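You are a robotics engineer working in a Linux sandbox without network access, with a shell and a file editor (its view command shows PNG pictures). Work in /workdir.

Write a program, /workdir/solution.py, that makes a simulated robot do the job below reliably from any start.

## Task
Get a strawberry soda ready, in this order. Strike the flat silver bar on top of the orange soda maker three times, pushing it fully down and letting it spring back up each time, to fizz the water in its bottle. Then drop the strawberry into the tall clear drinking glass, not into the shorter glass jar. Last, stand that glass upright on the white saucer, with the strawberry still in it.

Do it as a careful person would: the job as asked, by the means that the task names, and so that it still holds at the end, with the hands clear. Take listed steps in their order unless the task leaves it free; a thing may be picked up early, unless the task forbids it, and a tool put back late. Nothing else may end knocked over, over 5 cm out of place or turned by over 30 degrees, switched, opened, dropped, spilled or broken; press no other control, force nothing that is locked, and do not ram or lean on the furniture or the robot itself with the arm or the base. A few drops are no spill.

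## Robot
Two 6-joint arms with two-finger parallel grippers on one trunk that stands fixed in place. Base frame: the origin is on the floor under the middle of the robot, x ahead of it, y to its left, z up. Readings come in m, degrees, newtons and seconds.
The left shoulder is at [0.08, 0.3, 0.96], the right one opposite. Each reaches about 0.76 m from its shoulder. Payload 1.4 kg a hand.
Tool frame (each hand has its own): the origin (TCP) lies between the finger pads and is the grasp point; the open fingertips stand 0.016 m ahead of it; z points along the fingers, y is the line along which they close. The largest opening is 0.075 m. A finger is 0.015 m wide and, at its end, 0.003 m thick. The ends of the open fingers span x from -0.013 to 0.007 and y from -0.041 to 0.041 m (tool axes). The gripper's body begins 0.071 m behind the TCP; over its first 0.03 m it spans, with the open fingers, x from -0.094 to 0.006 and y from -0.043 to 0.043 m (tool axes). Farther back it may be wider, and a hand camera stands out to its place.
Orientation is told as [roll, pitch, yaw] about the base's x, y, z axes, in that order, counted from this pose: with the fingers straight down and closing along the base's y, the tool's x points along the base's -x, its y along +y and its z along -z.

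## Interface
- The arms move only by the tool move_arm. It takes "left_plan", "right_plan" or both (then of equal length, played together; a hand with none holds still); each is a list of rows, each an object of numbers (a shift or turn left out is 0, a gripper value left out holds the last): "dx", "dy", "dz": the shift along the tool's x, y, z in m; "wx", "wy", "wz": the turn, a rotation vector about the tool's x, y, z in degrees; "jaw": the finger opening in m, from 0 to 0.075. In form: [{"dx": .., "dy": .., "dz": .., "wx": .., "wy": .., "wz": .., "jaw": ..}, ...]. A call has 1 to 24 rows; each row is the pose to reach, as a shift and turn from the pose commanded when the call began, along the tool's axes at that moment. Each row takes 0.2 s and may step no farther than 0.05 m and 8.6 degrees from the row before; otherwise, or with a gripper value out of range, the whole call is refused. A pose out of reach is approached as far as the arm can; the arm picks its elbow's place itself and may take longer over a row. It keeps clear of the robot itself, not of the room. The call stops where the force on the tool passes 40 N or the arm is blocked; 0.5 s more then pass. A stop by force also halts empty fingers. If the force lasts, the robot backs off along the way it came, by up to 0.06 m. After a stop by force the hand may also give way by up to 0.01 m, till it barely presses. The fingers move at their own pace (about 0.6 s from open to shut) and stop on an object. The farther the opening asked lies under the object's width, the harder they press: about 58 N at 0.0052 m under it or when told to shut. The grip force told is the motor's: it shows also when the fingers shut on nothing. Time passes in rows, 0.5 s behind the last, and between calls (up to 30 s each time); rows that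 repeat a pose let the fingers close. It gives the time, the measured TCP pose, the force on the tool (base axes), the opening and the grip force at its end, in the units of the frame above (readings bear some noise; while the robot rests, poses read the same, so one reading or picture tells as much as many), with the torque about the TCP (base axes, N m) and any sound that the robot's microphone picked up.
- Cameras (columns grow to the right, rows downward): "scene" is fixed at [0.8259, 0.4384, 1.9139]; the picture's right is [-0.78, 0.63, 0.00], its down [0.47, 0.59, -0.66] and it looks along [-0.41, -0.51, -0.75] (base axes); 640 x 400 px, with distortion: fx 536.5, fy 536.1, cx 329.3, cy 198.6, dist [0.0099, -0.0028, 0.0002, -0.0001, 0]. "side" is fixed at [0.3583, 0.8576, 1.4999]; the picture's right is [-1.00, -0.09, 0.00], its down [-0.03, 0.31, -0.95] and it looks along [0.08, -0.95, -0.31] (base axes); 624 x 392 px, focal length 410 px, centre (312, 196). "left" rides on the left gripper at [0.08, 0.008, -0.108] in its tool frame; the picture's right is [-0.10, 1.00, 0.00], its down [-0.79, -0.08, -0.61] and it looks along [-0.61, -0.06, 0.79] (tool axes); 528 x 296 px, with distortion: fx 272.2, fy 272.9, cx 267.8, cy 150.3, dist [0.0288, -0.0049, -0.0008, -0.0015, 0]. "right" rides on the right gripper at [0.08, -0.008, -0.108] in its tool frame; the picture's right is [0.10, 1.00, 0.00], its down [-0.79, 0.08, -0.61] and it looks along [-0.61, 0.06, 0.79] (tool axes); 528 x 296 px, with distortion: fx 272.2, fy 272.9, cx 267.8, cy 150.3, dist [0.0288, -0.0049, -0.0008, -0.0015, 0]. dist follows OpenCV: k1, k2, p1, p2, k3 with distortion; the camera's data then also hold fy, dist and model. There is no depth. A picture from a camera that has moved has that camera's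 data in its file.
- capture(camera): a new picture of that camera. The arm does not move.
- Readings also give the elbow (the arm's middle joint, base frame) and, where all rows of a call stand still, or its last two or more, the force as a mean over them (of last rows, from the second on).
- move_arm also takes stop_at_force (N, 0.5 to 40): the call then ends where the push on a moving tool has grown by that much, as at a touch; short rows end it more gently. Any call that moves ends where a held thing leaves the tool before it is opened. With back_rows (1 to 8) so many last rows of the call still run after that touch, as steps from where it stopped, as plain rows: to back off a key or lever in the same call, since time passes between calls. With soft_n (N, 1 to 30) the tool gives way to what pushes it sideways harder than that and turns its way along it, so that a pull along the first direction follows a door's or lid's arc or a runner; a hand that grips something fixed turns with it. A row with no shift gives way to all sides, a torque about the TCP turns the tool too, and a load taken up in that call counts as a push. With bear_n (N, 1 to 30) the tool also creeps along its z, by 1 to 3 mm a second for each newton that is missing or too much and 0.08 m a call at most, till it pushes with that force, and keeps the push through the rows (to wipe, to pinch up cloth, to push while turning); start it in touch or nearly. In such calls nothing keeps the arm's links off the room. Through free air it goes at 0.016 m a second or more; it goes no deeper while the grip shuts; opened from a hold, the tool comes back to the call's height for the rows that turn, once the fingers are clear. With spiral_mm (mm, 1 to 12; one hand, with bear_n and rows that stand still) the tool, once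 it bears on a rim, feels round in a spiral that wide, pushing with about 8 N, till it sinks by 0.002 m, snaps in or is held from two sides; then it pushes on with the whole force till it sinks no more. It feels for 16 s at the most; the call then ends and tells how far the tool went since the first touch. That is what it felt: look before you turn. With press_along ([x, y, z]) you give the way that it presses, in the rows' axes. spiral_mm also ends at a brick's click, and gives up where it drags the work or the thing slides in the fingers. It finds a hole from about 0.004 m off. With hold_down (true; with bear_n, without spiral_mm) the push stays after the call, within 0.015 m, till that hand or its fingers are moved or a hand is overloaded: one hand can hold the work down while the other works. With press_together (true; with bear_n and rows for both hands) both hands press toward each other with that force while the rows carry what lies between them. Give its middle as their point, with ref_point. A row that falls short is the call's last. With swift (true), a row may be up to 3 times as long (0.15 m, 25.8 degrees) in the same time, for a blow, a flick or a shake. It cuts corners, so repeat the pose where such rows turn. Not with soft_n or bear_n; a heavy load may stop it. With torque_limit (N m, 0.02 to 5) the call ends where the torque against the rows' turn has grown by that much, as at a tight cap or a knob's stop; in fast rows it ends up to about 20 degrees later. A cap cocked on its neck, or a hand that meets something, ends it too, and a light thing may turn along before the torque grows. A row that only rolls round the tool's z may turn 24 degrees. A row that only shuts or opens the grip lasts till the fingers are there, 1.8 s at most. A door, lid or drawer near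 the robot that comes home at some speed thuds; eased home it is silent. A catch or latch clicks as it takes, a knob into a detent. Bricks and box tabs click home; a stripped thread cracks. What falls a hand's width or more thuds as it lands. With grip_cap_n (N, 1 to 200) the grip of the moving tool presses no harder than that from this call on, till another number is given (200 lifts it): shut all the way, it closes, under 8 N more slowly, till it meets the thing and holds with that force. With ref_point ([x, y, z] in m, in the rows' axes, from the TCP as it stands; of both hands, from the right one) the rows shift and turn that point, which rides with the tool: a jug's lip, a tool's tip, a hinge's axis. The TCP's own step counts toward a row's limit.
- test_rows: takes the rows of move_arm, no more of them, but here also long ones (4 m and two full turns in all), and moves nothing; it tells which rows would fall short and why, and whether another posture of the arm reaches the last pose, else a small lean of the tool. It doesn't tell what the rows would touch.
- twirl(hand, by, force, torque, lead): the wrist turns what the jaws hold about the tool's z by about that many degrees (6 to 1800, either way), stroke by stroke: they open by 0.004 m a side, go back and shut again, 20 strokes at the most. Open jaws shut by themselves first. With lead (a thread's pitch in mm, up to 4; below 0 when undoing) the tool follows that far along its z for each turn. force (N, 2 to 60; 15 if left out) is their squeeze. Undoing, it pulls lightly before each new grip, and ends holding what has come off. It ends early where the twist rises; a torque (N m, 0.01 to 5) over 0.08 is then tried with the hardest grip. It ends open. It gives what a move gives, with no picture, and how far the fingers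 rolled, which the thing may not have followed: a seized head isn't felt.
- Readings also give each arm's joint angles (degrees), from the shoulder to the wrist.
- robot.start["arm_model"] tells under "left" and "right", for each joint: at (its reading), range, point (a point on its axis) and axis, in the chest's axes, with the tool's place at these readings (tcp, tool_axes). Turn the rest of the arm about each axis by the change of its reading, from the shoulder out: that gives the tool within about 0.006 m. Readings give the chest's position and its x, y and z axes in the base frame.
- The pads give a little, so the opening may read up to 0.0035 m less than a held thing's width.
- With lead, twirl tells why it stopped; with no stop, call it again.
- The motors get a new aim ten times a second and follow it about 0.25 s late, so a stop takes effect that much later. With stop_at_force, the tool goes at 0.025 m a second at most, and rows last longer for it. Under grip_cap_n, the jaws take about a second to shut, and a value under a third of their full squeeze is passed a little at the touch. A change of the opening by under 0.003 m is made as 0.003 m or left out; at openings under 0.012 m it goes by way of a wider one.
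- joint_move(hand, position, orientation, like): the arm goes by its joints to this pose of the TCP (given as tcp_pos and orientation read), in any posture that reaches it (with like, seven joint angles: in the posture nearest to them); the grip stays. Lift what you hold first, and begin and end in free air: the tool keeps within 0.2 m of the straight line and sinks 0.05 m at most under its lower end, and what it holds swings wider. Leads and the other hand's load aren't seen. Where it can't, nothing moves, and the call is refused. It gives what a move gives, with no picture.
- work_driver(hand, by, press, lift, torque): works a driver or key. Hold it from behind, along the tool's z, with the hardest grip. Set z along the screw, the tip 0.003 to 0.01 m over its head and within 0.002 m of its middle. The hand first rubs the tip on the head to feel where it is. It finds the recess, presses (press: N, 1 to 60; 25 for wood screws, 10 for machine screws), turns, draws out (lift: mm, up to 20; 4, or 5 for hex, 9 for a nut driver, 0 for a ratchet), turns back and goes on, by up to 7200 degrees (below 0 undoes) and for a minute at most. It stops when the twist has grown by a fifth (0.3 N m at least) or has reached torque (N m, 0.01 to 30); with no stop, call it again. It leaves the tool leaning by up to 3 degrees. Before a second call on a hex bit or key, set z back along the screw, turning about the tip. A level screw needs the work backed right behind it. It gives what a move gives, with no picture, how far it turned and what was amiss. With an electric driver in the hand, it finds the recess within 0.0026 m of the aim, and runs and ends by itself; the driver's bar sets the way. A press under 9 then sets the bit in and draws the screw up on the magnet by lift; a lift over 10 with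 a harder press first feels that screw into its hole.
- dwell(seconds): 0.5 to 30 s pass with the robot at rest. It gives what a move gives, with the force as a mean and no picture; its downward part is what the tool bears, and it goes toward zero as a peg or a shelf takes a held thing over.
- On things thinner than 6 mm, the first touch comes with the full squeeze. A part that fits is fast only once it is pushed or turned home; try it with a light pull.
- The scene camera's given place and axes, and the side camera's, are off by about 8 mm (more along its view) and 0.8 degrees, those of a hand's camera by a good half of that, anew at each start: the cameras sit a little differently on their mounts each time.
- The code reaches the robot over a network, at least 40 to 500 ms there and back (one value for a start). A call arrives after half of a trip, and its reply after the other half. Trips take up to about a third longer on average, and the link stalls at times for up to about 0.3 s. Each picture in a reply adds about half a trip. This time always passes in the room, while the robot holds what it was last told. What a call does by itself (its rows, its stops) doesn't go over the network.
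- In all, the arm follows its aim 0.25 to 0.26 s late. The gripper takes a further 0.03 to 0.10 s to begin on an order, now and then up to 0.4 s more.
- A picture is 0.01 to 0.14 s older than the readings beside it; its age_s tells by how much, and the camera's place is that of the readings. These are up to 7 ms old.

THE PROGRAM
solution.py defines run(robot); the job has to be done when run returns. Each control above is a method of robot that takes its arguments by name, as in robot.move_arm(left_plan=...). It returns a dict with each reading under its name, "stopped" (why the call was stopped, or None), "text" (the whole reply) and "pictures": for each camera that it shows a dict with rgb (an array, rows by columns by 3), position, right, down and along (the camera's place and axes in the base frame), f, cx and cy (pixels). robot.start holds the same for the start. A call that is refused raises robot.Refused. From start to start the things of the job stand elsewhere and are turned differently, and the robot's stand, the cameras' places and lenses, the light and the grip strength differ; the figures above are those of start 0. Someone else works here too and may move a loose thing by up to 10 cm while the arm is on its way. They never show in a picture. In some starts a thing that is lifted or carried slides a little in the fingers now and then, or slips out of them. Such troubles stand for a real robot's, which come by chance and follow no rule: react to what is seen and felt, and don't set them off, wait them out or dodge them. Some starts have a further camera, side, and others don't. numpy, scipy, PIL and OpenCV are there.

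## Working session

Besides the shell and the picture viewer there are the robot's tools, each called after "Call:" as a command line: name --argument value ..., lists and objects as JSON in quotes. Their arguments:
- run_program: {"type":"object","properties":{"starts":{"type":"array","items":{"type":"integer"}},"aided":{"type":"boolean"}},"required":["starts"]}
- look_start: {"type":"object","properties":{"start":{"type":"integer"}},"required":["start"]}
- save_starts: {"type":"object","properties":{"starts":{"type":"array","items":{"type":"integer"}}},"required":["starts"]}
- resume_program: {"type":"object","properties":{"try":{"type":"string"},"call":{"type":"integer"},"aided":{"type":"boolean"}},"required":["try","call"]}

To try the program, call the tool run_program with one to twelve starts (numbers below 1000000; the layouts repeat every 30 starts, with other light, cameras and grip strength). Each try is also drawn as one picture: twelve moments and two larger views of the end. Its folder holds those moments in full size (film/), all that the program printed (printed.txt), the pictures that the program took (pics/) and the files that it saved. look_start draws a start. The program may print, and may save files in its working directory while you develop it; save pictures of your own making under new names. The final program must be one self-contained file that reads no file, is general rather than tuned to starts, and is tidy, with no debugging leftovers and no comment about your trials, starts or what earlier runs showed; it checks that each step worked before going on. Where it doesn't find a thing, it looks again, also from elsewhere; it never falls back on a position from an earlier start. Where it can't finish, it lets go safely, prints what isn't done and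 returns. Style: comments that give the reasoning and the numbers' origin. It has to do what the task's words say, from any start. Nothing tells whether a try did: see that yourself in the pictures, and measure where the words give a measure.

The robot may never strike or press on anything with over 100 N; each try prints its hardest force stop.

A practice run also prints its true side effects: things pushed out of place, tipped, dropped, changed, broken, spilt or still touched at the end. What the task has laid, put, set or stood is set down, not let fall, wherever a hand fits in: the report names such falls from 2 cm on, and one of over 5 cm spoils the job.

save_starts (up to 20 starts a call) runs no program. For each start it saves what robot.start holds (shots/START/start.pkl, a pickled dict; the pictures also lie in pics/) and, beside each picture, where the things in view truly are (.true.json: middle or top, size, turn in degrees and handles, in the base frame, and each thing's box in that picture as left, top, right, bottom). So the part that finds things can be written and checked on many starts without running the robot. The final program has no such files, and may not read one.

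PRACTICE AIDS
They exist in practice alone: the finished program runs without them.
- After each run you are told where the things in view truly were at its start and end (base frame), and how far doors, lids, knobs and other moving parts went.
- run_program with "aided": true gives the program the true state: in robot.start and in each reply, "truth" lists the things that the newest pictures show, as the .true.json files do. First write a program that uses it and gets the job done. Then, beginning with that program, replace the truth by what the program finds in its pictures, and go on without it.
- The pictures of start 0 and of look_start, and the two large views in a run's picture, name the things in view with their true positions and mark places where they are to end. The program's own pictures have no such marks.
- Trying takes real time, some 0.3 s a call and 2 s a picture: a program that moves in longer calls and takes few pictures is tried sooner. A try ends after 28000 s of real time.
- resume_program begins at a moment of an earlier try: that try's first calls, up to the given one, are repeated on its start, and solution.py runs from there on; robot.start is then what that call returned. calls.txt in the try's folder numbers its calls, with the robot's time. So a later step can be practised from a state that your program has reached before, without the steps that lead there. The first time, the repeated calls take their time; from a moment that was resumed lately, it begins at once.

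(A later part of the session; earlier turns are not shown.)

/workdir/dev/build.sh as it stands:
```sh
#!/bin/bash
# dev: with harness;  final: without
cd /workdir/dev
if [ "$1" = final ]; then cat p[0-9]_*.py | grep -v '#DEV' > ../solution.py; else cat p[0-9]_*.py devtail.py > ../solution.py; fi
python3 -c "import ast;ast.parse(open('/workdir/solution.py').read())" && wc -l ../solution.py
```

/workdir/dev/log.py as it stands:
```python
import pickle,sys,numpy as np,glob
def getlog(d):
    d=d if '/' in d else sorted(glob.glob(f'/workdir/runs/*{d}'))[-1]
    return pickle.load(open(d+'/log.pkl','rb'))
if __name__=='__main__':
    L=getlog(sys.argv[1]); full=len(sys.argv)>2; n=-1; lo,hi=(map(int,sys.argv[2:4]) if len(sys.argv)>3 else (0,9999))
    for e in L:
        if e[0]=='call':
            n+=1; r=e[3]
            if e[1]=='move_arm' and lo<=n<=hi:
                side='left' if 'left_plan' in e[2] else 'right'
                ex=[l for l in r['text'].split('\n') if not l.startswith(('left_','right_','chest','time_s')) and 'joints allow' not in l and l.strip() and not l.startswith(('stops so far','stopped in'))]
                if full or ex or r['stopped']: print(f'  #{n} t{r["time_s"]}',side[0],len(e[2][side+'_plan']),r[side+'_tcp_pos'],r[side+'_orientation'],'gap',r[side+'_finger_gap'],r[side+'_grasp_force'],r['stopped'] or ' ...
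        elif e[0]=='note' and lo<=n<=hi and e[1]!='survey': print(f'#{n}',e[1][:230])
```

Call:
run_program --starts '[129,130,131,132,133,134,135,136,137,138]'

```text
start 129: the program ran to its end; ended at 385 s after 257 calls; force stops 0; side effects: none; picture: runs/120_start129/film.png
truly, at the start (base frame, m): soda maker lever middle [0.716, 0.12, 1.245], turned to -0.0 degrees (shut 0.0, open 8.0); strawberry middle [0.484, 0.164, 0.905], turned 5.0 degrees; water glass middle [0.524, -0.109, 0.945], turned 176.0 degrees; saucer middle [0.502, 0.32, 0.902], turned 176.0 degrees; utensil drawer middle [0.55, 0.35, 0.748], slid to 0.0 (shut 0.0, open 0.359); spoon drawer middle [0.551, -0.235, 0.748], slid to 0.0 (shut 0.0, open 0.359); scrub brush middle [0.46, 0.54, 0.925], turned 90.0 degrees; berry bowl middle [0.48, -0.6, 0.916], turned 90.0 degrees; ice bin middle [0.66, -0.244, 0.965], turned -90.0 degrees; ice maker water jug middle [0.659, -0.356, 0.995], turned -90.0 degrees; ice maker button middle [0.626, -0.36, 1.15], slid to -0.0 (shut 0.0, open 0.004); soda maker bottle middle [0.68, 0.12, 1.012], turned -90.0 degrees; filtered water jug middle [0.715, 0.4, 0.964], turned -90.0 degrees; wrap drawer middle [0.545, 0.35, 0.518], slid to 0.0 (shut 0.0, open 0.359); gravity water filter middle [0.73, 0.4, 0.989], turned -90.0 degrees; yogurt jar middle [0.53, 0.68, 0.933], turned -90.0 degrees
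truly, at the end (base frame, m): soda maker lever middle [0.716, 0.12, 1.245], turned to -0.0 degrees (shut 0.0, open 8.0); strawberry middle [0.495, 0.326, 0.92], turned 54.0 degrees; water glass middle [0.505, 0.322, 0.95], turned -144.0 degrees; saucer middle [0.502, 0.32, 0.902], turned 176.0 degrees; scrub brush middle [0.46, 0.54, 0.925], turned 90.0 degrees; berry bowl middle [0.48, -0.6, 0.916], turned 90.0 degrees; ice maker button middle [0.626, -0.36, 1.15], slid to -0.0 (shut 0.0, open 0.004); yogurt jar middle [0.53, 0.68, 0.933], turned -90.0 degrees; ice maker water jug middle [0.659, -0.356, 0.995], turned -90.0 degrees
truly, parts that move: soda maker lever turns from 0 (shut) to 8 (open) degrees: -0 at the start, -0 to 7.3 on the way, -0 at the end; utensil drawer slides from 0 (shut) to 359 (open) mm: 0 at the start, 0 to 0 on the way, 0 at the end; spoon drawer slides from 0 (shut) to 359 (open) mm: 0 at the start, 0 to 0 on the way, 0 at the end; ice maker button slides from 0 (shut) to 4 (open) mm: -0 at the start, -0 to -0 on the way, -0 at the end; wrap drawer slides from 0 (shut) to 359 (open) mm: 0 at the start, 0 to 0 on the way, 0 at the end; soda maker seal slides from 0 (shut) to 8 (open) mm: -0 at the start, -0 to 6.8 on the way, -0 at the end; water filter tap turns from 0 (shut) to 90 (open) degrees: -0 at the start, -0 to -0 on the way, -0 at the end; yogurt maker button slides from 0 (shut) to 4 (open) mm: -0 at the start, -0 to -0 on the way, -0 at the end

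start 130: the program ran to its end; ended at 268 s after 209 calls; force stops 0; side effects: none; picture: runs/120_start130/film.png
truly, at the start (base frame, m): soda maker lever middle [0.716, 0.22, 1.245], turned to -0.0 degrees (shut 0.0, open 8.0); strawberry middle [0.371, 0.15, 0.905], turned 76.0 degrees; water glass middle [0.522, 0.05, 0.945], turned -39.0 degrees; saucer middle [0.491, 0.352, 0.902], turned -166.0 degrees; berry bowl middle [0.48, -0.5, 0.916], turned 90.0 degrees; utensil drawer middle [0.55, 0.45, 0.748], slid to 0.0 (shut 0.0, open 0.359); spoon drawer middle [0.551, -0.135, 0.748], slid to 0.0 (shut 0.0, open 0.359); ice maker water jug middle [0.659, -0.256, 0.995], turned -90.0 degrees; scrub brush middle [0.46, 0.64, 0.925], turned 90.0 degrees; soda maker bottle middle [0.68, 0.22, 1.012], turned -90.0 degrees; ice bin middle [0.66, -0.144, 0.965], turned -90.0 degrees; ice maker button middle [0.626, -0.26, 1.15], slid to -0.0 (shut 0.0, open 0.004)
truly, at the end (base frame, m): soda maker lever middle [0.716, 0.22, 1.245], turned to -0.0 degrees (shut 0.0, open 8.0); strawberry middle [0.499, 0.352, 0.919], turned 105.0 degrees; water glass middle [0.494, 0.351, 0.95], turned -6.0 degrees; saucer middle [0.491, 0.352, 0.902], turned -166.0 degrees; berry bowl middle [0.48, -0.5, 0.916], turned 90.0 degrees; scrub brush middle [0.46, 0.64, 0.925], turned 90.0 degrees; ice maker button middle [0.626, -0.26, 1.15], slid to -0.0 (shut 0.0, open 0.004); brown egg middle [0.505, -0.731, 0.922], turned 90.0 degrees; blender speed dial middle [0.657, -0.58, 0.975], turned to 0.0 degrees (shut 0.0, open 120.0)
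truly, parts that move: soda maker lever turns from 0 (shut) to 8 (open) degrees: -0 at the start, -0 to 7.3 on the way, -0 at the end; utensil drawer slides from 0 (shut) to 359 (open) mm: 0 at the start, 0 to 0 on the way, 0 at the end; spoon drawer slides from 0 (shut) to 359 (open) mm: 0 at the start, 0 to 0 on the way, 0 at the end; ice maker button slides from 0 (shut) to 4 (open) mm: -0 at the start, -0 to -0 on the way, -0 at the end; soda maker seal slides from 0 (shut) to 8 (open) mm: -0 at the start, -0 to 6.8 on the way, -0 at the end; blender speed dial turns from 0 (shut) to 120 (open) degrees: 0 at the start, 0 to 0 on the way, 0 at the end; water filter tap turns from 0 (shut) to 90 (open) degrees: -0 at the start, -0 to -0 on the way, -0 at the end; yogurt maker button slides from 0 (shut) to 4 (open) mm: -0 at the start, -0 to -0 on the way, -0 at the end

start 131: the program ran to its end; ended at 309 s after 196 calls; force stops 0; side effects: none; picture: runs/120_start131/film.png
truly, at the start (base frame, m): soda maker lever middle [0.716, 0.02, 1.245], turned to -0.0 degrees (shut 0.0, open 8.0); strawberry middle [0.471, 0.039, 0.905], turned 8.0 degrees; water glass middle [0.495, -0.141, 0.945], turned 120.0 degrees; saucer middle [0.424, 0.22, 0.902], turned 73.0 degrees; scrub brush middle [0.46, 0.44, 0.925], turned 90.0 degrees; spoon drawer middle [0.551, -0.335, 0.748], slid to 0.0 (shut 0.0, open 0.359); utensil drawer middle [0.55, 0.25, 0.748], slid to 0.0 (shut 0.0, open 0.359); yogurt jar middle [0.53, 0.58, 0.933], turned -90.0 degrees; ice bin middle [0.66, -0.344, 0.965], turned -90.0 degrees; ice maker water jug middle [0.659, -0.456, 0.995], turned -90.0 degrees; yogurt maker button middle [0.638, 0.53, 0.934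], slid to -0.0 (shut 0.0, open 0.004); water filter tap middle [0.68, 0.267, 1.068], turned to -0.0 degrees (shut 0.0, open 90.0); filtered water jug middle [0.715, 0.3, 0.964], turned -90.0 degrees; gravity water filter middle [0.73, 0.3, 0.989], turned -90.0 degrees; berry bowl middle [0.48, -0.7, 0.916], turned 90.0 degrees; wrap drawer middle [0.545, 0.25, 0.518], slid to 0.0 (shut 0.0, open 0.359)
truly, at the end (base frame, m): soda maker lever middle [0.716, 0.02, 1.245], turned to -0.0 degrees (shut 0.0, open 8.0); strawberry middle [0.428, 0.213, 0.919], turned 20.0 degrees; water glass middle [0.429, 0.219, 0.95], turned 152.0 degrees; saucer middle [0.424, 0.22, 0.902], turned 73.0 degrees; scrub brush middle [0.46, 0.44, 0.925], turned 90.0 degrees; yogurt jar middle [0.53, 0.58, 0.933], turned -90.0 degrees; berry bowl middle [0.48, -0.7, 0.916], turned 90.0 degrees; yogurt maker button middle [0.638, 0.53, 0.934], slid to -0.0 (shut 0.0, open 0.004); ice maker water jug middle [0.659, -0.456, 0.995], turned -90.0 degrees; yogurt starter cup middle [0.5, 0.74, 0.92], turned 90.0 degrees
truly, parts that move: soda maker lever turns from 0 (shut) to 8 (open) degrees: -0 at the start, -0 to 7.3 on the way, -0 at the end; spoon drawer slides from 0 (shut) to 359 (open) mm: 0 at the start, 0 to 0 on the way, 0 at the end; utensil drawer slides from 0 (shut) to 359 (open) mm: 0 at the start, 0 to 0 on the way, 0 at the end; yogurt maker button slides from 0 (shut) to 4 (open) mm: -0 at the start, -0 to -0 on the way, -0 at the end; water filter tap turns from 0 (shut) to 90 (open) degrees: -0 at the start, -0 to -0 on the way, -0 at the end; wrap drawer slides from 0 (shut) to 359 (open) mm: 0 at the start, 0 to 0 on the way, 0 at the end; soda maker seal slides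 from 0 (shut) to 8 (open) mm: -0 at the start, -0 to 6.8 on the way, -0 at the end; ice maker button slides from 0 (shut) to 4 (open) mm: -0 at the start, -0 to -0 on the way, -0 at the end

start 132: the program ran to its end; ended at 379 s after 225 calls; force stops 0; side effects: none; picture: runs/120_start132/film.png
truly, at the start (base frame, m): soda maker lever middle [0.766, 0.17, 1.245], turned to -0.0 degrees (shut 0.0, open 8.0); strawberry middle [0.568, 0.193, 0.905], turned -172.0 degrees; water glass middle [0.502, 0.014, 0.945], turned -88.0 degrees; saucer middle [0.479, 0.376, 0.902], turned 109.0 degrees; berry bowl middle [0.53, -0.55, 0.916], turned 90.0 degrees; utensil drawer middle [0.6, 0.4, 0.748], slid to 0.0 (shut 0.0, open 0.359); spoon drawer middle [0.601, -0.185, 0.748], slid to 0.0 (shut 0.0, open 0.359); scrub brush middle [0.51, 0.59, 0.925], turned 90.0 degrees; ice maker water jug middle [0.709, -0.306, 0.995], turned -90.0 degrees; ice bin middle [0.71, -0.194, 0.965], turned -90.0 degrees
truly, at the end (base frame, m): soda maker lever middle [0.766, 0.17, 1.245], turned to -0.0 degrees (shut 0.0, open 8.0); strawberry middle [0.497, 0.381, 0.921], turned -146.0 degrees; water glass middle [0.484, 0.376, 0.95], turned -46.0 degrees; saucer middle [0.479, 0.376, 0.902], turned 109.0 degrees; scrub brush middle [0.51, 0.59, 0.925], turned 90.0 degrees; berry bowl middle [0.53, -0.55, 0.916], turned 90.0 degrees; ice maker button middle [0.676, -0.31, 1.15], slid to -0.0 (shut 0.0, open 0.004)
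truly, parts that move: soda maker lever turns from 0 (shut) to 8 (open) degrees: -0 at the start, -0 to 7.3 on the way, -0 at the end; utensil drawer slides from 0 (shut) to 359 (open) mm: 0 at the start, 0 to 0 on the way, 0 at the end; spoon drawer slides from 0 (shut) to 359 (open) mm: 0 at the start, 0 to 0 on the way, 0 at the end; soda maker seal slides from 0 (shut) to 8 (open) mm: -0 at the start, -0 to 6.8 on the way, -0 at the end; water filter tap turns from 0 (shut) to 90 (open) degrees: -0 at the start, -0 to -0 on the way, -0 at the end; ice maker button slides from 0 (shut) to 4 (open) mm: -0 at the start, -0 to -0 on the way, -0 at the end; wrap drawer slides from 0 (shut) to 359 (open) mm: 0 at the start, 0 to 0 on the way, 0 at the end; yogurt maker button slides from 0 (shut) to 4 (open) mm: -0 at the start, -0 to -0 on the way, -0 at the end

start 133: the program ran to its end; ended at 311 s after 204 calls; force stops 0; side effects: none; picture: runs/120_start133/film.png
truly, at the start (base frame, m): soda maker lever middle [0.666, -0.03, 1.245], turned to -0.0 degrees (shut 0.0, open 8.0); strawberry middle [0.322, 0.092, 0.905], turned 113.0 degrees; water glass middle [0.441, -0.123, 0.945], turned -104.0 degrees; saucer middle [0.398, 0.234, 0.902], turned 93.0 degrees; scrub brush middle [0.41, 0.39, 0.925], turned 90.0 degrees; yogurt jar middle [0.48, 0.53, 0.933], turned -90.0 degrees; water filter tap middle [0.63, 0.217, 1.068], turned to -0.0 degrees (shut 0.0, open 90.0); yogurt maker button middle [0.588, 0.48, 0.934], slid to -0.0 (shut 0.0, open 0.004); utensil drawer middle [0.5, 0.2, 0.748], slid to 0.0 (shut 0.0, open 0.359); berry bowl middle [0.43, -0.75, 0.916], turned 90.0 degrees; filtered water jug middle [0.665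, 0.25, 0.964], turned -90.0 degrees; gravity water filter middle [0.68, 0.25, 0.989], turned -90.0 degrees; ice maker water jug middle [0.609, -0.506, 0.995], turned -90.0 degrees; water filter crock middle [0.68, 0.25, 1.143], turned -90.0 degrees; spoon drawer middle [0.501, -0.385, 0.748], slid to 0.0 (shut 0.0, open 0.359); ice bin middle [0.61, -0.394, 0.965], turned -90.0 degrees
truly, at the end (base frame, m): soda maker lever middle [0.666, -0.03, 1.245], turned to -0.0 degrees (shut 0.0, open 8.0); strawberry middle [0.405, 0.245, 0.92], turned 116.0 degrees; water glass middle [0.4, 0.233, 0.95], turned -67.0 degrees; saucer middle [0.398, 0.234, 0.902], turned 93.0 degrees; scrub brush middle [0.41, 0.39, 0.925], turned 90.0 degrees; yogurt jar middle [0.48, 0.53, 0.933], turned -90.0 degrees; ice maker button middle [0.576, -0.51, 1.15], slid to -0.0 (shut 0.0, open 0.004); yogurt starter cup middle [0.45, 0.69, 0.92], turned 90.0 degrees; yogurt maker button middle [0.588, 0.48, 0.934], slid to -0.0 (shut 0.0, open 0.004); ice maker water jug middle [0.609, -0.506, 0.995], turned -90.0 degrees; ice bin middle [0.61, -0.394, 0.965], turned -90.0 degrees; berry bowl middle [0.43, -0.75, 0.916], turned 90.0 degrees; yogurt maker lid middle [0.677, 0.53, 1.025], turned to -0.0 degrees (shut 0.0, open 100.0); water filter tap middle [0.63, 0.217, 1.068], turned to -0.0 degrees (shut 0.0, open 90.0); spoon drawer middle [0.501, -0.385, 0.748], slid to 0.0 (shut 0.0, open 0.359)
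truly, parts that move: soda maker lever turns from 0 (shut) to 8 (open) degrees: -0 at the start, -0 to 7.3 on the way, -0 at the end; water filter tap turns from 0 (shut) to 90 (open) degrees: -0 at the start, -0 to -0 on the way, -0 at the end; yogurt maker button slides from 0 (shut) to 4 (open) mm: -0 at the start, -0 to -0 on the way, -0 at the end; utensil drawer slides from 0 (shut) to 359 (open) mm: 0 at the start, 0 to 0 on the way, 0 at the end; spoon drawer slides from 0 (shut) to 359 (open) mm: 0 at the start, 0 to 0 on the way, 0 at the end; yogurt maker lid turns from 0 (shut) to 100 (open) degrees: -0 at the start, -0 to -0 on the way, -0 at the end; soda maker seal slides from 0 (shut) to 8 (open) mm: -0 at the start, -0 to 6.8 on the way, -0 at the end; ice maker button slides from 0 (shut) to 4 (open) mm: -0 at the start, -0 to -0 on the way, -0 at the end

start 134: the program ran to its end; ended at 260 s after 204 calls; force stops 0; side effects: none; picture: runs/120_start134/film.png
truly, at the start (base frame, m): soda maker lever middle [0.666, -0.03, 1.245], turned to -0.0 degrees (shut 0.0, open 8.0); strawberry middle [0.466, -0.025, 0.905], turned -170.0 degrees; water glass middle [0.379, -0.165, 0.945], turned 150.0 degrees; saucer middle [0.374, 0.179, 0.902], turned 120.0 degrees; scrub brush middle [0.41, 0.39, 0.925], turned 90.0 degrees; yogurt jar middle [0.48, 0.53, 0.933], turned -90.0 degrees; water filter tap middle [0.63, 0.217, 1.068], turned to -0.0 degrees (shut 0.0, open 90.0); yogurt maker button middle [0.588, 0.48, 0.934], slid to -0.0 (shut 0.0, open 0.004); utensil drawer middle [0.5, 0.2, 0.748], slid to 0.0 (shut 0.0, open 0.359); ice maker button middle [0.576, -0.51, 1.15], slid to -0.0 (shut 0.0, open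 0.004); berry bowl middle [0.43, -0.75, 0.916], turned 90.0 degrees; filtered water jug middle [0.665, 0.25, 0.964], turned -90.0 degrees; gravity water filter middle [0.68, 0.25, 0.989], turned -90.0 degrees; ice maker water jug middle [0.609, -0.506, 0.995], turned -90.0 degrees; water filter crock middle [0.68, 0.25, 1.143], turned -90.0 degrees; spoon drawer middle [0.501, -0.385, 0.748], slid to 0.0 (shut 0.0, open 0.359)
truly, at the end (base frame, m): soda maker lever middle [0.666, -0.03, 1.245], turned to -0.0 degrees (shut 0.0, open 8.0); strawberry middle [0.372, 0.18, 0.919], turned -138.0 degrees; water glass middle [0.377, 0.182, 0.95], turned -176.0 degrees; saucer middle [0.374, 0.179, 0.902], turned 120.0 degrees; scrub brush middle [0.41, 0.39, 0.925], turned 90.0 degrees; yogurt jar middle [0.48, 0.53, 0.933], turned -90.0 degrees; ice maker button middle [0.576, -0.51, 1.15], slid to -0.0 (shut 0.0, open 0.004); yogurt starter cup middle [0.45, 0.69, 0.92], turned 90.0 degrees; yogurt maker button middle [0.588, 0.48, 0.934], slid to -0.0 (shut 0.0, open 0.004); ice maker water jug middle [0.609, -0.506, 0.995], turned -90.0 degrees; ice bin middle [0.61, -0.394, 0.965], turned -90.0 degrees; berry bowl middle [0.43, -0.75, 0.916], turned 90.0 degrees; yogurt maker lid middle [0.677, 0.53, 1.025], turned to -0.0 degrees (shut 0.0, open 100.0); water filter tap middle [0.63, 0.217, 1.068], turned to -0.0 degrees (shut 0.0, open 90.0); spoon drawer middle [0.501, -0.385, 0.748], slid to 0.0 (shut 0.0, open 0.359)
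truly, parts that move: soda maker lever turns from 0 (shut) to 8 (open) degrees: -0 at the start, -0 to 7.3 on the way, -0 at the end; water filter tap turns from 0 (shut) to 90 (open) degrees: -0 at the start, -0 to -0 on the way, -0 at the end; yogurt maker button slides from 0 (shut) to 4 (open) mm: -0 at the start, -0 to -0 on the way, -0 at the end; utensil drawer slides from 0 (shut) to 359 (open) mm: 0 at the start, 0 to 0 on the way, 0 at the end; ice maker button slides from 0 (shut) to 4 (open) mm: -0 at the start, -0 to -0 on the way, -0 at the end; spoon drawer slides from 0 (shut) to 359 (open) mm: 0 at the start, 0 to 0 on the way, 0 at the end; yogurt maker lid turns from 0 (shut) to 100 (open) degrees: -0 at the start, -0 to -0 on the way, -0 at the end; soda maker seal slides from 0 (shut) to 8 (open) mm: -0 at the start, -0 to 6.8 on the way, -0 at the end

start 135: the program ran to its end; ended at 390 s after 290 calls; force stops 0; side effects: none; picture: runs/120_start135/film.png
truly, at the start (base frame, m): soda maker lever middle [0.716, 0.02, 1.245], turned to -0.0 degrees (shut 0.0, open 8.0); strawberry middle [0.367, 0.075, 0.905], turned -79.0 degrees; water glass middle [0.509, -0.048, 0.945], turned 10.0 degrees; saucer middle [0.431, 0.209, 0.902], turned 35.0 degrees; scrub brush middle [0.46, 0.44, 0.925], turned 90.0 degrees; spoon drawer middle [0.551, -0.335, 0.748], slid to 0.0 (shut 0.0, open 0.359); utensil drawer middle [0.55, 0.25, 0.748], slid to 0.0 (shut 0.0, open 0.359); yogurt jar middle [0.53, 0.58, 0.933], turned -90.0 degrees; ice bin middle [0.66, -0.344, 0.965], turned -90.0 degrees; ice maker water jug middle [0.659, -0.456, 0.995], turned -90.0 degrees; water filter tap middle [0.68, 0.267, 1.068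], turned to -0.0 degrees (shut 0.0, open 90.0); filtered water jug middle [0.715, 0.3, 0.964], turned -90.0 degrees; gravity water filter middle [0.73, 0.3, 0.989], turned -90.0 degrees; berry bowl middle [0.48, -0.7, 0.916], turned 90.0 degrees; wrap drawer middle [0.545, 0.25, 0.518], slid to 0.0 (shut 0.0, open 0.359); ice maker button middle [0.626, -0.46, 1.15], slid to -0.0 (shut 0.0, open 0.004)
truly, at the end (base frame, m): soda maker lever middle [0.716, 0.02, 1.245], turned to -0.0 degrees (shut 0.0, open 8.0); strawberry middle [0.439, 0.214, 0.92], turned -68.0 degrees; water glass middle [0.435, 0.204, 0.95], turned 30.0 degrees; saucer middle [0.432, 0.209, 0.902], turned 35.0 degrees; scrub brush middle [0.46, 0.44, 0.925], turned 90.0 degrees; yogurt jar middle [0.53, 0.58, 0.933], turned -90.0 degrees; ice maker button middle [0.626, -0.46, 1.15], slid to -0.0 (shut 0.0, open 0.004); berry bowl middle [0.48, -0.7, 0.916], turned 90.0 degrees; yogurt maker button middle [0.638, 0.53, 0.934], slid to -0.0 (shut 0.0, open 0.004); ice maker water jug middle [0.659, -0.456, 0.995], turned -90.0 degrees; yogurt starter cup middle [0.5, 0.74, 0.92], turned 90.0 degrees
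truly, parts that move: soda maker lever turns from 0 (shut) to 8 (open) degrees: -0 at the start, -0 to 7.3 on the way, -0 at the end; spoon drawer slides from 0 (shut) to 359 (open) mm: 0 at the start, 0 to 0 on the way, 0 at the end; utensil drawer slides from 0 (shut) to 359 (open) mm: 0 at the start, 0 to 0 on the way, 0 at the end; water filter tap turns from 0 (shut) to 90 (open) degrees: -0 at the start, -0 to -0 on the way, -0 at the end; wrap drawer slides from 0 (shut) to 359 (open) mm: 0 at the start, 0 to 0 on the way, 0 at the end; ice maker button slides from 0 (shut) to 4 (open) mm: -0 at the start, -0 to -0 on the way, -0 at the end; soda maker seal slides from 0 (shut) to 8 (open) mm: -0 at the start, -0 to 6.8 on the way, -0 at the end; yogurt maker button slides from 0 (shut) to 4 (open) mm: -0 at the start, -0 to -0 on the way, -0 at the end

start 136: the program ran to its end; ended at 265 s after 165 calls; force stops 0; side effects: none; picture: runs/120_start136/film.png
truly, at the start (base frame, m): soda maker lever middle [0.716, -0.08, 1.245], turned to -0.0 degrees (shut 0.0, open 8.0); strawberry middle [0.506, -0.059, 0.905], turned 144.0 degrees; water glass middle [0.44, -0.204, 0.945], turned 105.0 degrees; saucer middle [0.434, 0.082, 0.902], turned 167.0 degrees; scrub brush middle [0.46, 0.34, 0.925], turned 90.0 degrees; yogurt jar middle [0.53, 0.48, 0.933], turned -90.0 degrees; spoon drawer middle [0.551, -0.435, 0.748], slid to 0.0 (shut 0.0, open 0.359); utensil drawer middle [0.55, 0.15, 0.748], slid to 0.0 (shut 0.0, open 0.359); yogurt maker button middle [0.638, 0.43, 0.934], slid to -0.0 (shut 0.0, open 0.004); yogurt starter cup middle [0.5, 0.64, 0.92], turned 90.0 degrees; ice bin middle [0.66, -0.444, 0.965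], turned -90.0 degrees; filtered water jug middle [0.715, 0.2, 0.964], turned -90.0 degrees; gravity water filter middle [0.73, 0.2, 0.989], turned -90.0 degrees; soda maker bottle middle [0.68, -0.08, 1.012], turned -90.0 degrees; yogurt maker middle [0.715, 0.48, 0.955], turned -90.0 degrees
truly, at the end (base frame, m): soda maker lever middle [0.716, -0.08, 1.245], turned to -0.0 degrees (shut 0.0, open 8.0); strawberry middle [0.437, 0.097, 0.92], turned 146.0 degrees; water glass middle [0.437, 0.084, 0.95], turned 136.0 degrees; saucer middle [0.434, 0.082, 0.902], turned 166.0 degrees; scrub brush middle [0.46, 0.34, 0.925], turned 90.0 degrees; yogurt jar middle [0.53, 0.48, 0.933], turned -90.0 degrees; yogurt starter cup middle [0.5, 0.64, 0.92], turned 90.0 degrees; ice maker button middle [0.626, -0.56, 1.15], slid to -0.0 (shut 0.0, open 0.004); yogurt maker button middle [0.638, 0.43, 0.934], slid to -0.0 (shut 0.0, open 0.004); ice maker water jug middle [0.659, -0.556, 0.995], turned -90.0 degrees; ice bin middle [0.66, -0.444, 0.965], turned -90.0 degrees
truly, parts that move: soda maker lever turns from 0 (shut) to 8 (open) degrees: -0 at the start, -0 to 7.3 on the way, -0 at the end; spoon drawer slides from 0 (shut) to 359 (open) mm: 0 at the start, 0 to 0 on the way, 0 at the end; utensil drawer slides from 0 (shut) to 359 (open) mm: 0 at the start, 0 to 0 on the way, 0 at the end; yogurt maker button slides from 0 (shut) to 4 (open) mm: -0 at the start, -0 to -0 on the way, -0 at the end; ice maker button slides from 0 (shut) to 4 (open) mm: -0 at the start, -0 to -0 on the way, -0 at the end; soda maker seal slides from 0 (shut) to 8 (open) mm: -0 at the start, -0 to 6.8 on the way, -0 at the end; water filter tap turns from 0 (shut) to 90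 (open) degrees: -0 at the start, -0 to -0 on the way, -0 at the end

start 137: the program ran to its end; ended at 313 s after 215 calls; force stops 0; side effects: none; picture: runs/120_start137/film.png
truly, at the start (base frame, m): soda maker lever middle [0.716, 0.22, 1.245], turned to -0.0 degrees (shut 0.0, open 8.0); strawberry middle [0.405, 0.244, 0.905], turned -151.0 degrees; water glass middle [0.402, 0.169, 0.945], turned 9.0 degrees; saucer middle [0.508, 0.431, 0.902], turned -36.0 degrees; berry bowl middle [0.48, -0.5, 0.916], turned 90.0 degrees; utensil drawer middle [0.55, 0.45, 0.748], slid to 0.0 (shut 0.0, open 0.359); spoon drawer middle [0.551, -0.135, 0.748], slid to 0.0 (shut 0.0, open 0.359); scrub brush middle [0.46, 0.64, 0.925], turned 90.0 degrees; soda maker bottle middle [0.68, 0.22, 1.012], turned -90.0 degrees; water filter tap middle [0.68, 0.467, 1.068], turned to -0.0 degrees (shut 0.0, open 90.0)
truly, at the end (base frame, m): soda maker lever middle [0.716, 0.22, 1.245], turned to -0.0 degrees (shut 0.0, open 8.0); strawberry middle [0.501, 0.429, 0.919], turned -54.0 degrees; water glass middle [0.507, 0.433, 0.95], turned 43.0 degrees; saucer middle [0.508, 0.431, 0.902], turned -36.0 degrees; berry bowl middle [0.48, -0.5, 0.916], turned 90.0 degrees; scrub brush middle [0.46, 0.64, 0.925], turned 90.0 degrees; ice maker button middle [0.626, -0.26, 1.15], slid to -0.0 (shut 0.0, open 0.004); water filter tap middle [0.68, 0.467, 1.068], turned to -0.0 degrees (shut 0.0, open 90.0); brown egg middle [0.505, -0.731, 0.922], turned 90.0 degrees; blender speed dial middle [0.657, -0.58, 0.975], turned to 0.0 degrees (shut 0.0, open 120.0)
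truly, parts that move: soda maker lever turns from 0 (shut) to 8 (open) degrees: -0 at the start, -0 to 7.3 on the way, -0 at the end; utensil drawer slides from 0 (shut) to 359 (open) mm: 0 at the start, 0 to 0 on the way, 0 at the end; spoon drawer slides from 0 (shut) to 359 (open) mm: 0 at the start, 0 to 0 on the way, 0 at the end; water filter tap turns from 0 (shut) to 90 (open) degrees: -0 at the start, -0 to -0 on the way, -0 at the end; soda maker seal slides from 0 (shut) to 8 (open) mm: -0 at the start, -0 to 6.8 on the way, -0 at the end; blender speed dial turns from 0 (shut) to 120 (open) degrees: 0 at the start, 0 to 0 on the way, 0 at the end; ice maker button slides from 0 (shut) to 4 (open) mm: -0 at the start, -0 to -0 on the way, -0 at the end; yogurt maker button slides from 0 (shut) to 4 (open) mm: -0 at the start, -0 to -0 on the way, -0 at the end

start 138: the program ran to its end; ended at 278 s after 186 calls; force stops 0; side effects: none; picture: runs/120_start138/film.png
truly, at the start (base frame, m): soda maker lever middle [0.766, 0.22, 1.245], turned to -0.0 degrees (shut 0.0, open 8.0); strawberry middle [0.542, 0.177, 0.905], turned -80.0 degrees; water glass middle [0.5, 0.055, 0.945], turned -92.0 degrees; saucer middle [0.521, 0.391, 0.902], turned 129.0 degrees; berry bowl middle [0.53, -0.5, 0.916], turned 90.0 degrees; utensil drawer middle [0.6, 0.45, 0.748], slid to 0.0 (shut 0.0, open 0.359); spoon drawer middle [0.601, -0.135, 0.748], slid to 0.0 (shut 0.0, open 0.359); scrub brush middle [0.51, 0.64, 0.925], turned 90.0 degrees; ice maker water jug middle [0.709, -0.256, 0.995], turned -90.0 degrees; soda maker bottle middle [0.73, 0.22, 1.012], turned -90.0 degrees; ice bin middle [0.71, -0.144, 0.965], turned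 -90.0 degrees
truly, at the end (base frame, m): soda maker lever middle [0.766, 0.22, 1.245], turned to -0.0 degrees (shut 0.0, open 8.0); strawberry middle [0.537, 0.387, 0.921], turned -62.0 degrees; water glass middle [0.524, 0.387, 0.95], turned -53.0 degrees; saucer middle [0.521, 0.391, 0.902], turned 129.0 degrees; berry bowl middle [0.53, -0.5, 0.916], turned 90.0 degrees; scrub brush middle [0.51, 0.64, 0.925], turned 90.0 degrees; ice maker button middle [0.676, -0.26, 1.15], slid to -0.0 (shut 0.0, open 0.004); brown egg middle [0.555, -0.731, 0.922], turned 90.0 degrees
truly, parts that move: soda maker lever turns from 0 (shut) to 8 (open) degrees: -0 at the start, -0 to 7.3 on the way, -0 at the end; utensil drawer slides from 0 (shut) to 359 (open) mm: 0 at the start, 0 to 0 on the way, 0 at the end; spoon drawer slides from 0 (shut) to 359 (open) mm: 0 at the start, 0 to 0 on the way, 0 at the end; soda maker seal slides from 0 (shut) to 8 (open) mm: -0 at the start, -0 to 6.8 on the way, -0 at the end; ice maker button slides from 0 (shut) to 4 (open) mm: -0 at the start, -0 to -0 on the way, -0 at the end; water filter tap turns from 0 (shut) to 90 (open) degrees: -0 at the start, -0 to -0 on the way, -0 at the end; yogurt maker button slides from 0 (shut) to 4 (open) mm: -0 at the start, -0 to -0 on the way, -0 at the end; wrap drawer slides from 0 (shut) to 359 (open) mm: 0 at the start, 0 to 0 on the way, 0 at the end
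```

```bash
cd /workdir/runs; for d in 120_start*; do echo "$d: swift $(grep -c swift $d/calls.txt) printed: $(cat $d/printed.txt | head -3)"; done; ls 120_start135; head -c 1500 120_start135/calls.txt; grep -n -i 'swift' 120_start135/calls.txt | cut -c1-260; cat /workdir/dev/t80.py
```

```text
120_start129: swift 0 printed: 
120_start130: swift 0 printed: 
120_start131: swift 0 printed: 
120_start132: swift 0 printed: 
120_start133: swift 0 printed: 
120_start134: swift 0 printed: 
120_start135: swift 0 printed: 
120_start136: swift 0 printed: 
120_start137: swift 0 printed: 
120_start138: swift 0 printed: 
calls.txt
film
film.png
pics
printed.txt
solution.py
1 1.6 s move_arm
2 2.6 s move_arm
3 3.7 s move_arm
4 5.3 s move_arm
5 7.0 s move_arm
6 8.1 s move_arm
7 9.2 s move_arm
8 10.8 s move_arm
9 12.4 s move_arm
10 12.6 s capture
11 14.5 s move_arm
12 14.6 s capture
13 16.3 s move_arm
14 16.4 s capture
15 16.6 s capture
16 16.8 s capture
17 17.9 s move_arm
18 20.8 s move_arm
19 22.4 s move_arm
20 22.5 s capture
21 24.4 s move_arm
22 24.6 s capture
23 26.2 s move_arm
24 26.4 s capture
25 26.6 s capture
26 26.8 s capture
27 34.0 s move_arm
28 36.8 s move_arm
29 37.7 s move_arm
30 39.9 s move_arm
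31 42.1 s move_arm
32 42.3 s capture
33 44.5 s move_arm
34 45.3 s move_arm
35 47.4 s move_arm
36 47.5 s capture
37 55.3 s move_arm
38 56.3 s move_arm
39 57.6 s move_arm
40 57.7 s capture
41 59.6 s move_arm
42 59.8 s capture
43 88.7 s move_arm
44 91.5 s move_arm
45 95.0 s move_arm
46 95.1 s capture
47 99.9 s move_arm
48 102.5 s move_arm
49 103.3 s move_arm
50 105.8 s move_arm
51 107.8 s move_arm
52 109.4 s dwell
53 109.5 s capture
54 111.6 s move_arm
55 111.7 s capture
56 114.5 s move_arm
57 115.5 s move_arm
58 116.8 s move_arm
59 118.1 s move_arm
60 118.9 s move_arm
61 120.4 s move_arm
62 121.2 s move_arm
63 122.4 s move_arm
64 123.3 s move_arm
65 124.7 s move_arm
66 125.5 s move_arm
67 126.4 s move_arm
68 127.2 s move_arm
69 128.5 s move_arm
70 129.3 s move_arm
71 130.7 s move_arm
72 131.6 s move_arm
73 132.8 s move_arm
74 136.1 s move_arm
75 138.4 s move_arm
76 141.6 s move_arm
77 143.2 s dwell
78 143.4 s capture
79 146.2 s move_arm
80 146.import sys,glob,os,numpy as np
from log import getlog
from scipy.spatial.transform import Rotation as Ro
FD=np.diag([-1.,1,-1])
def pose(r,s): return np.array(r[s+'_tcp_pos']),Ro.from_euler('xyz',r[s+'_orientation'],degrees=True).as_matrix()@FD
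def tilt(a): return np.degrees(np.arccos(-a[2,2]))
for d in sorted(sum([glob.glob(f'/workdir/runs/{p}_start*') for p in sys.argv[1:]],[])):
    if not os.path.exists(d+'/log.pkl'): continue
    try: L=getlog(d)
    except Exception: continue
    calls=[e for e in L if e[0]=='call']
    if not calls or calls[0][1]!='start': continue
    aim={s:pose(calls[0][3],s) for s in ('left','right')}; exact={s:True for s in aim}; out=[]
    for n,e in enumerate(calls):
        if e[1]!='move_arm': continue
        s='left' if 'left_plan' in e[2] else 'right'; row=e[2][s+'_plan'][-1]; r=e[3]
        o,a=aim[s]; new=(o+a@[row.get(k,0) for k in('dx','dy','dz')], a@Ro.from_rotvec([row.get(k,0) for k in('wx','wy','wz')],degrees=True).as_matrix())
        p,b=pose(r,s)
        if e[2].get('swift') and exact[s]:
            lev=[t.get('now') for t in r.get('truth',[]) if 'lever' in t['name']]
            lag=(p-new[0])*1000; p0=pose(calls[n-1][3],s)[0] if calls[n-1][1]=='move_arm' else p
            st=r['stopped'] or ''; kind='F' if 'force' in st else 'B' if 'blocked' in st else '-'
            out.append(f"{kind} dn{(o[2]-new[0][2])*1000:.0f} sag{(o[2]-p0[2])*1000:.0f} lag{lag[2]:.0f}/{np.linalg.norm(lag):.0f} dt{tilt(b)-tilt(new[1]):.0f} e{r[s+'_joint angles'][3]:.0f} Fz{r[s+'_force'][2]:.0f} L{lev[0] if lev else '?'}")
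        if r['stopped'] or 'out of reach' in r['text']: aim[s]=(p,b); exact[s]=False
        else: aim[s]=new
    if out: print(d.split('/')[-1],' | '.join(out))
```

View /workdir/runs/120_start135/film.png

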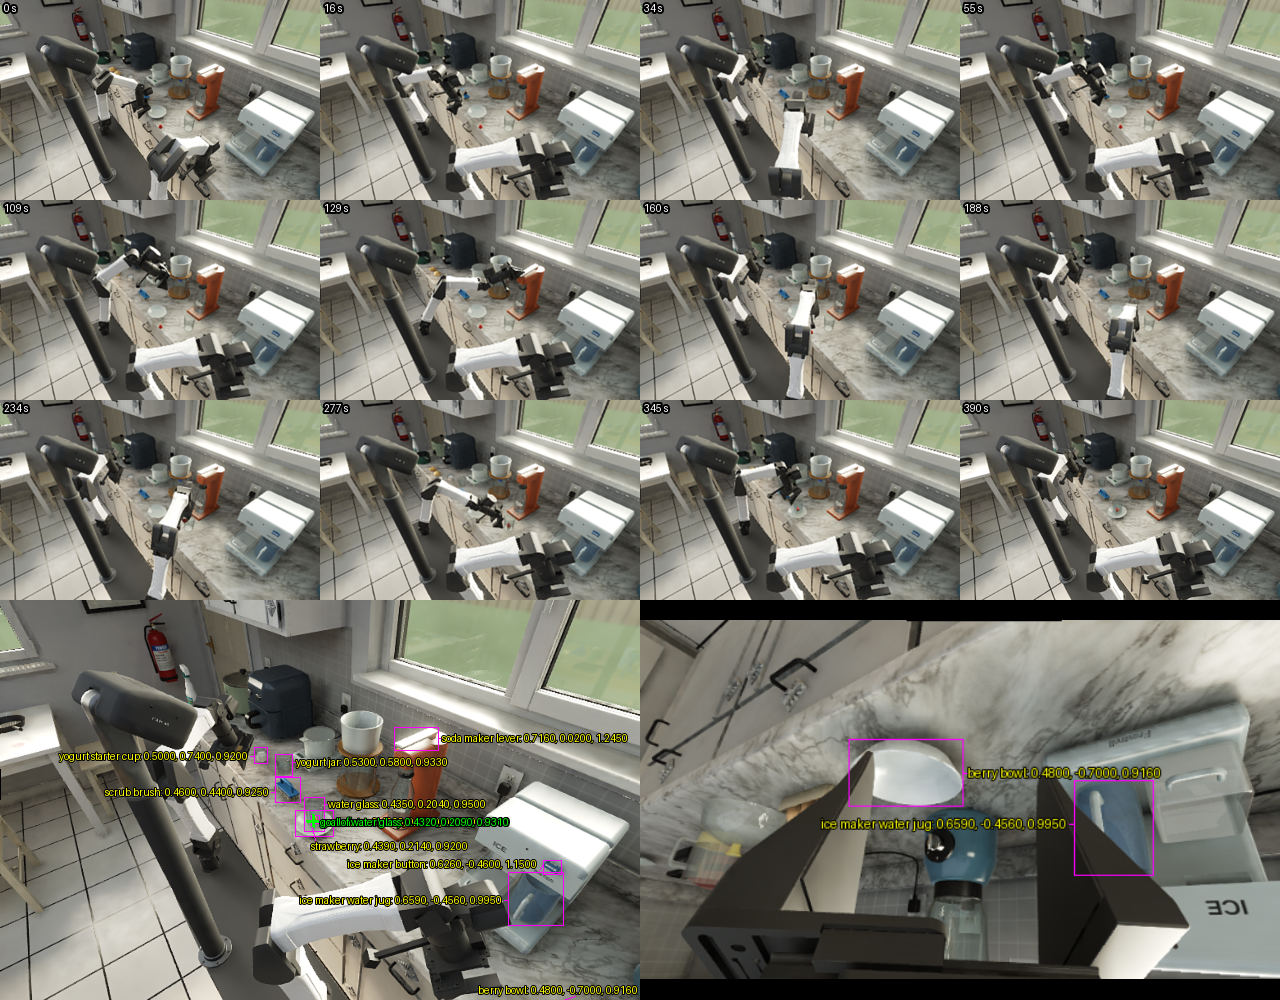

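```bash
cd /workdir/dev; ./build.sh
```

```text
1426 ../solution.py
```

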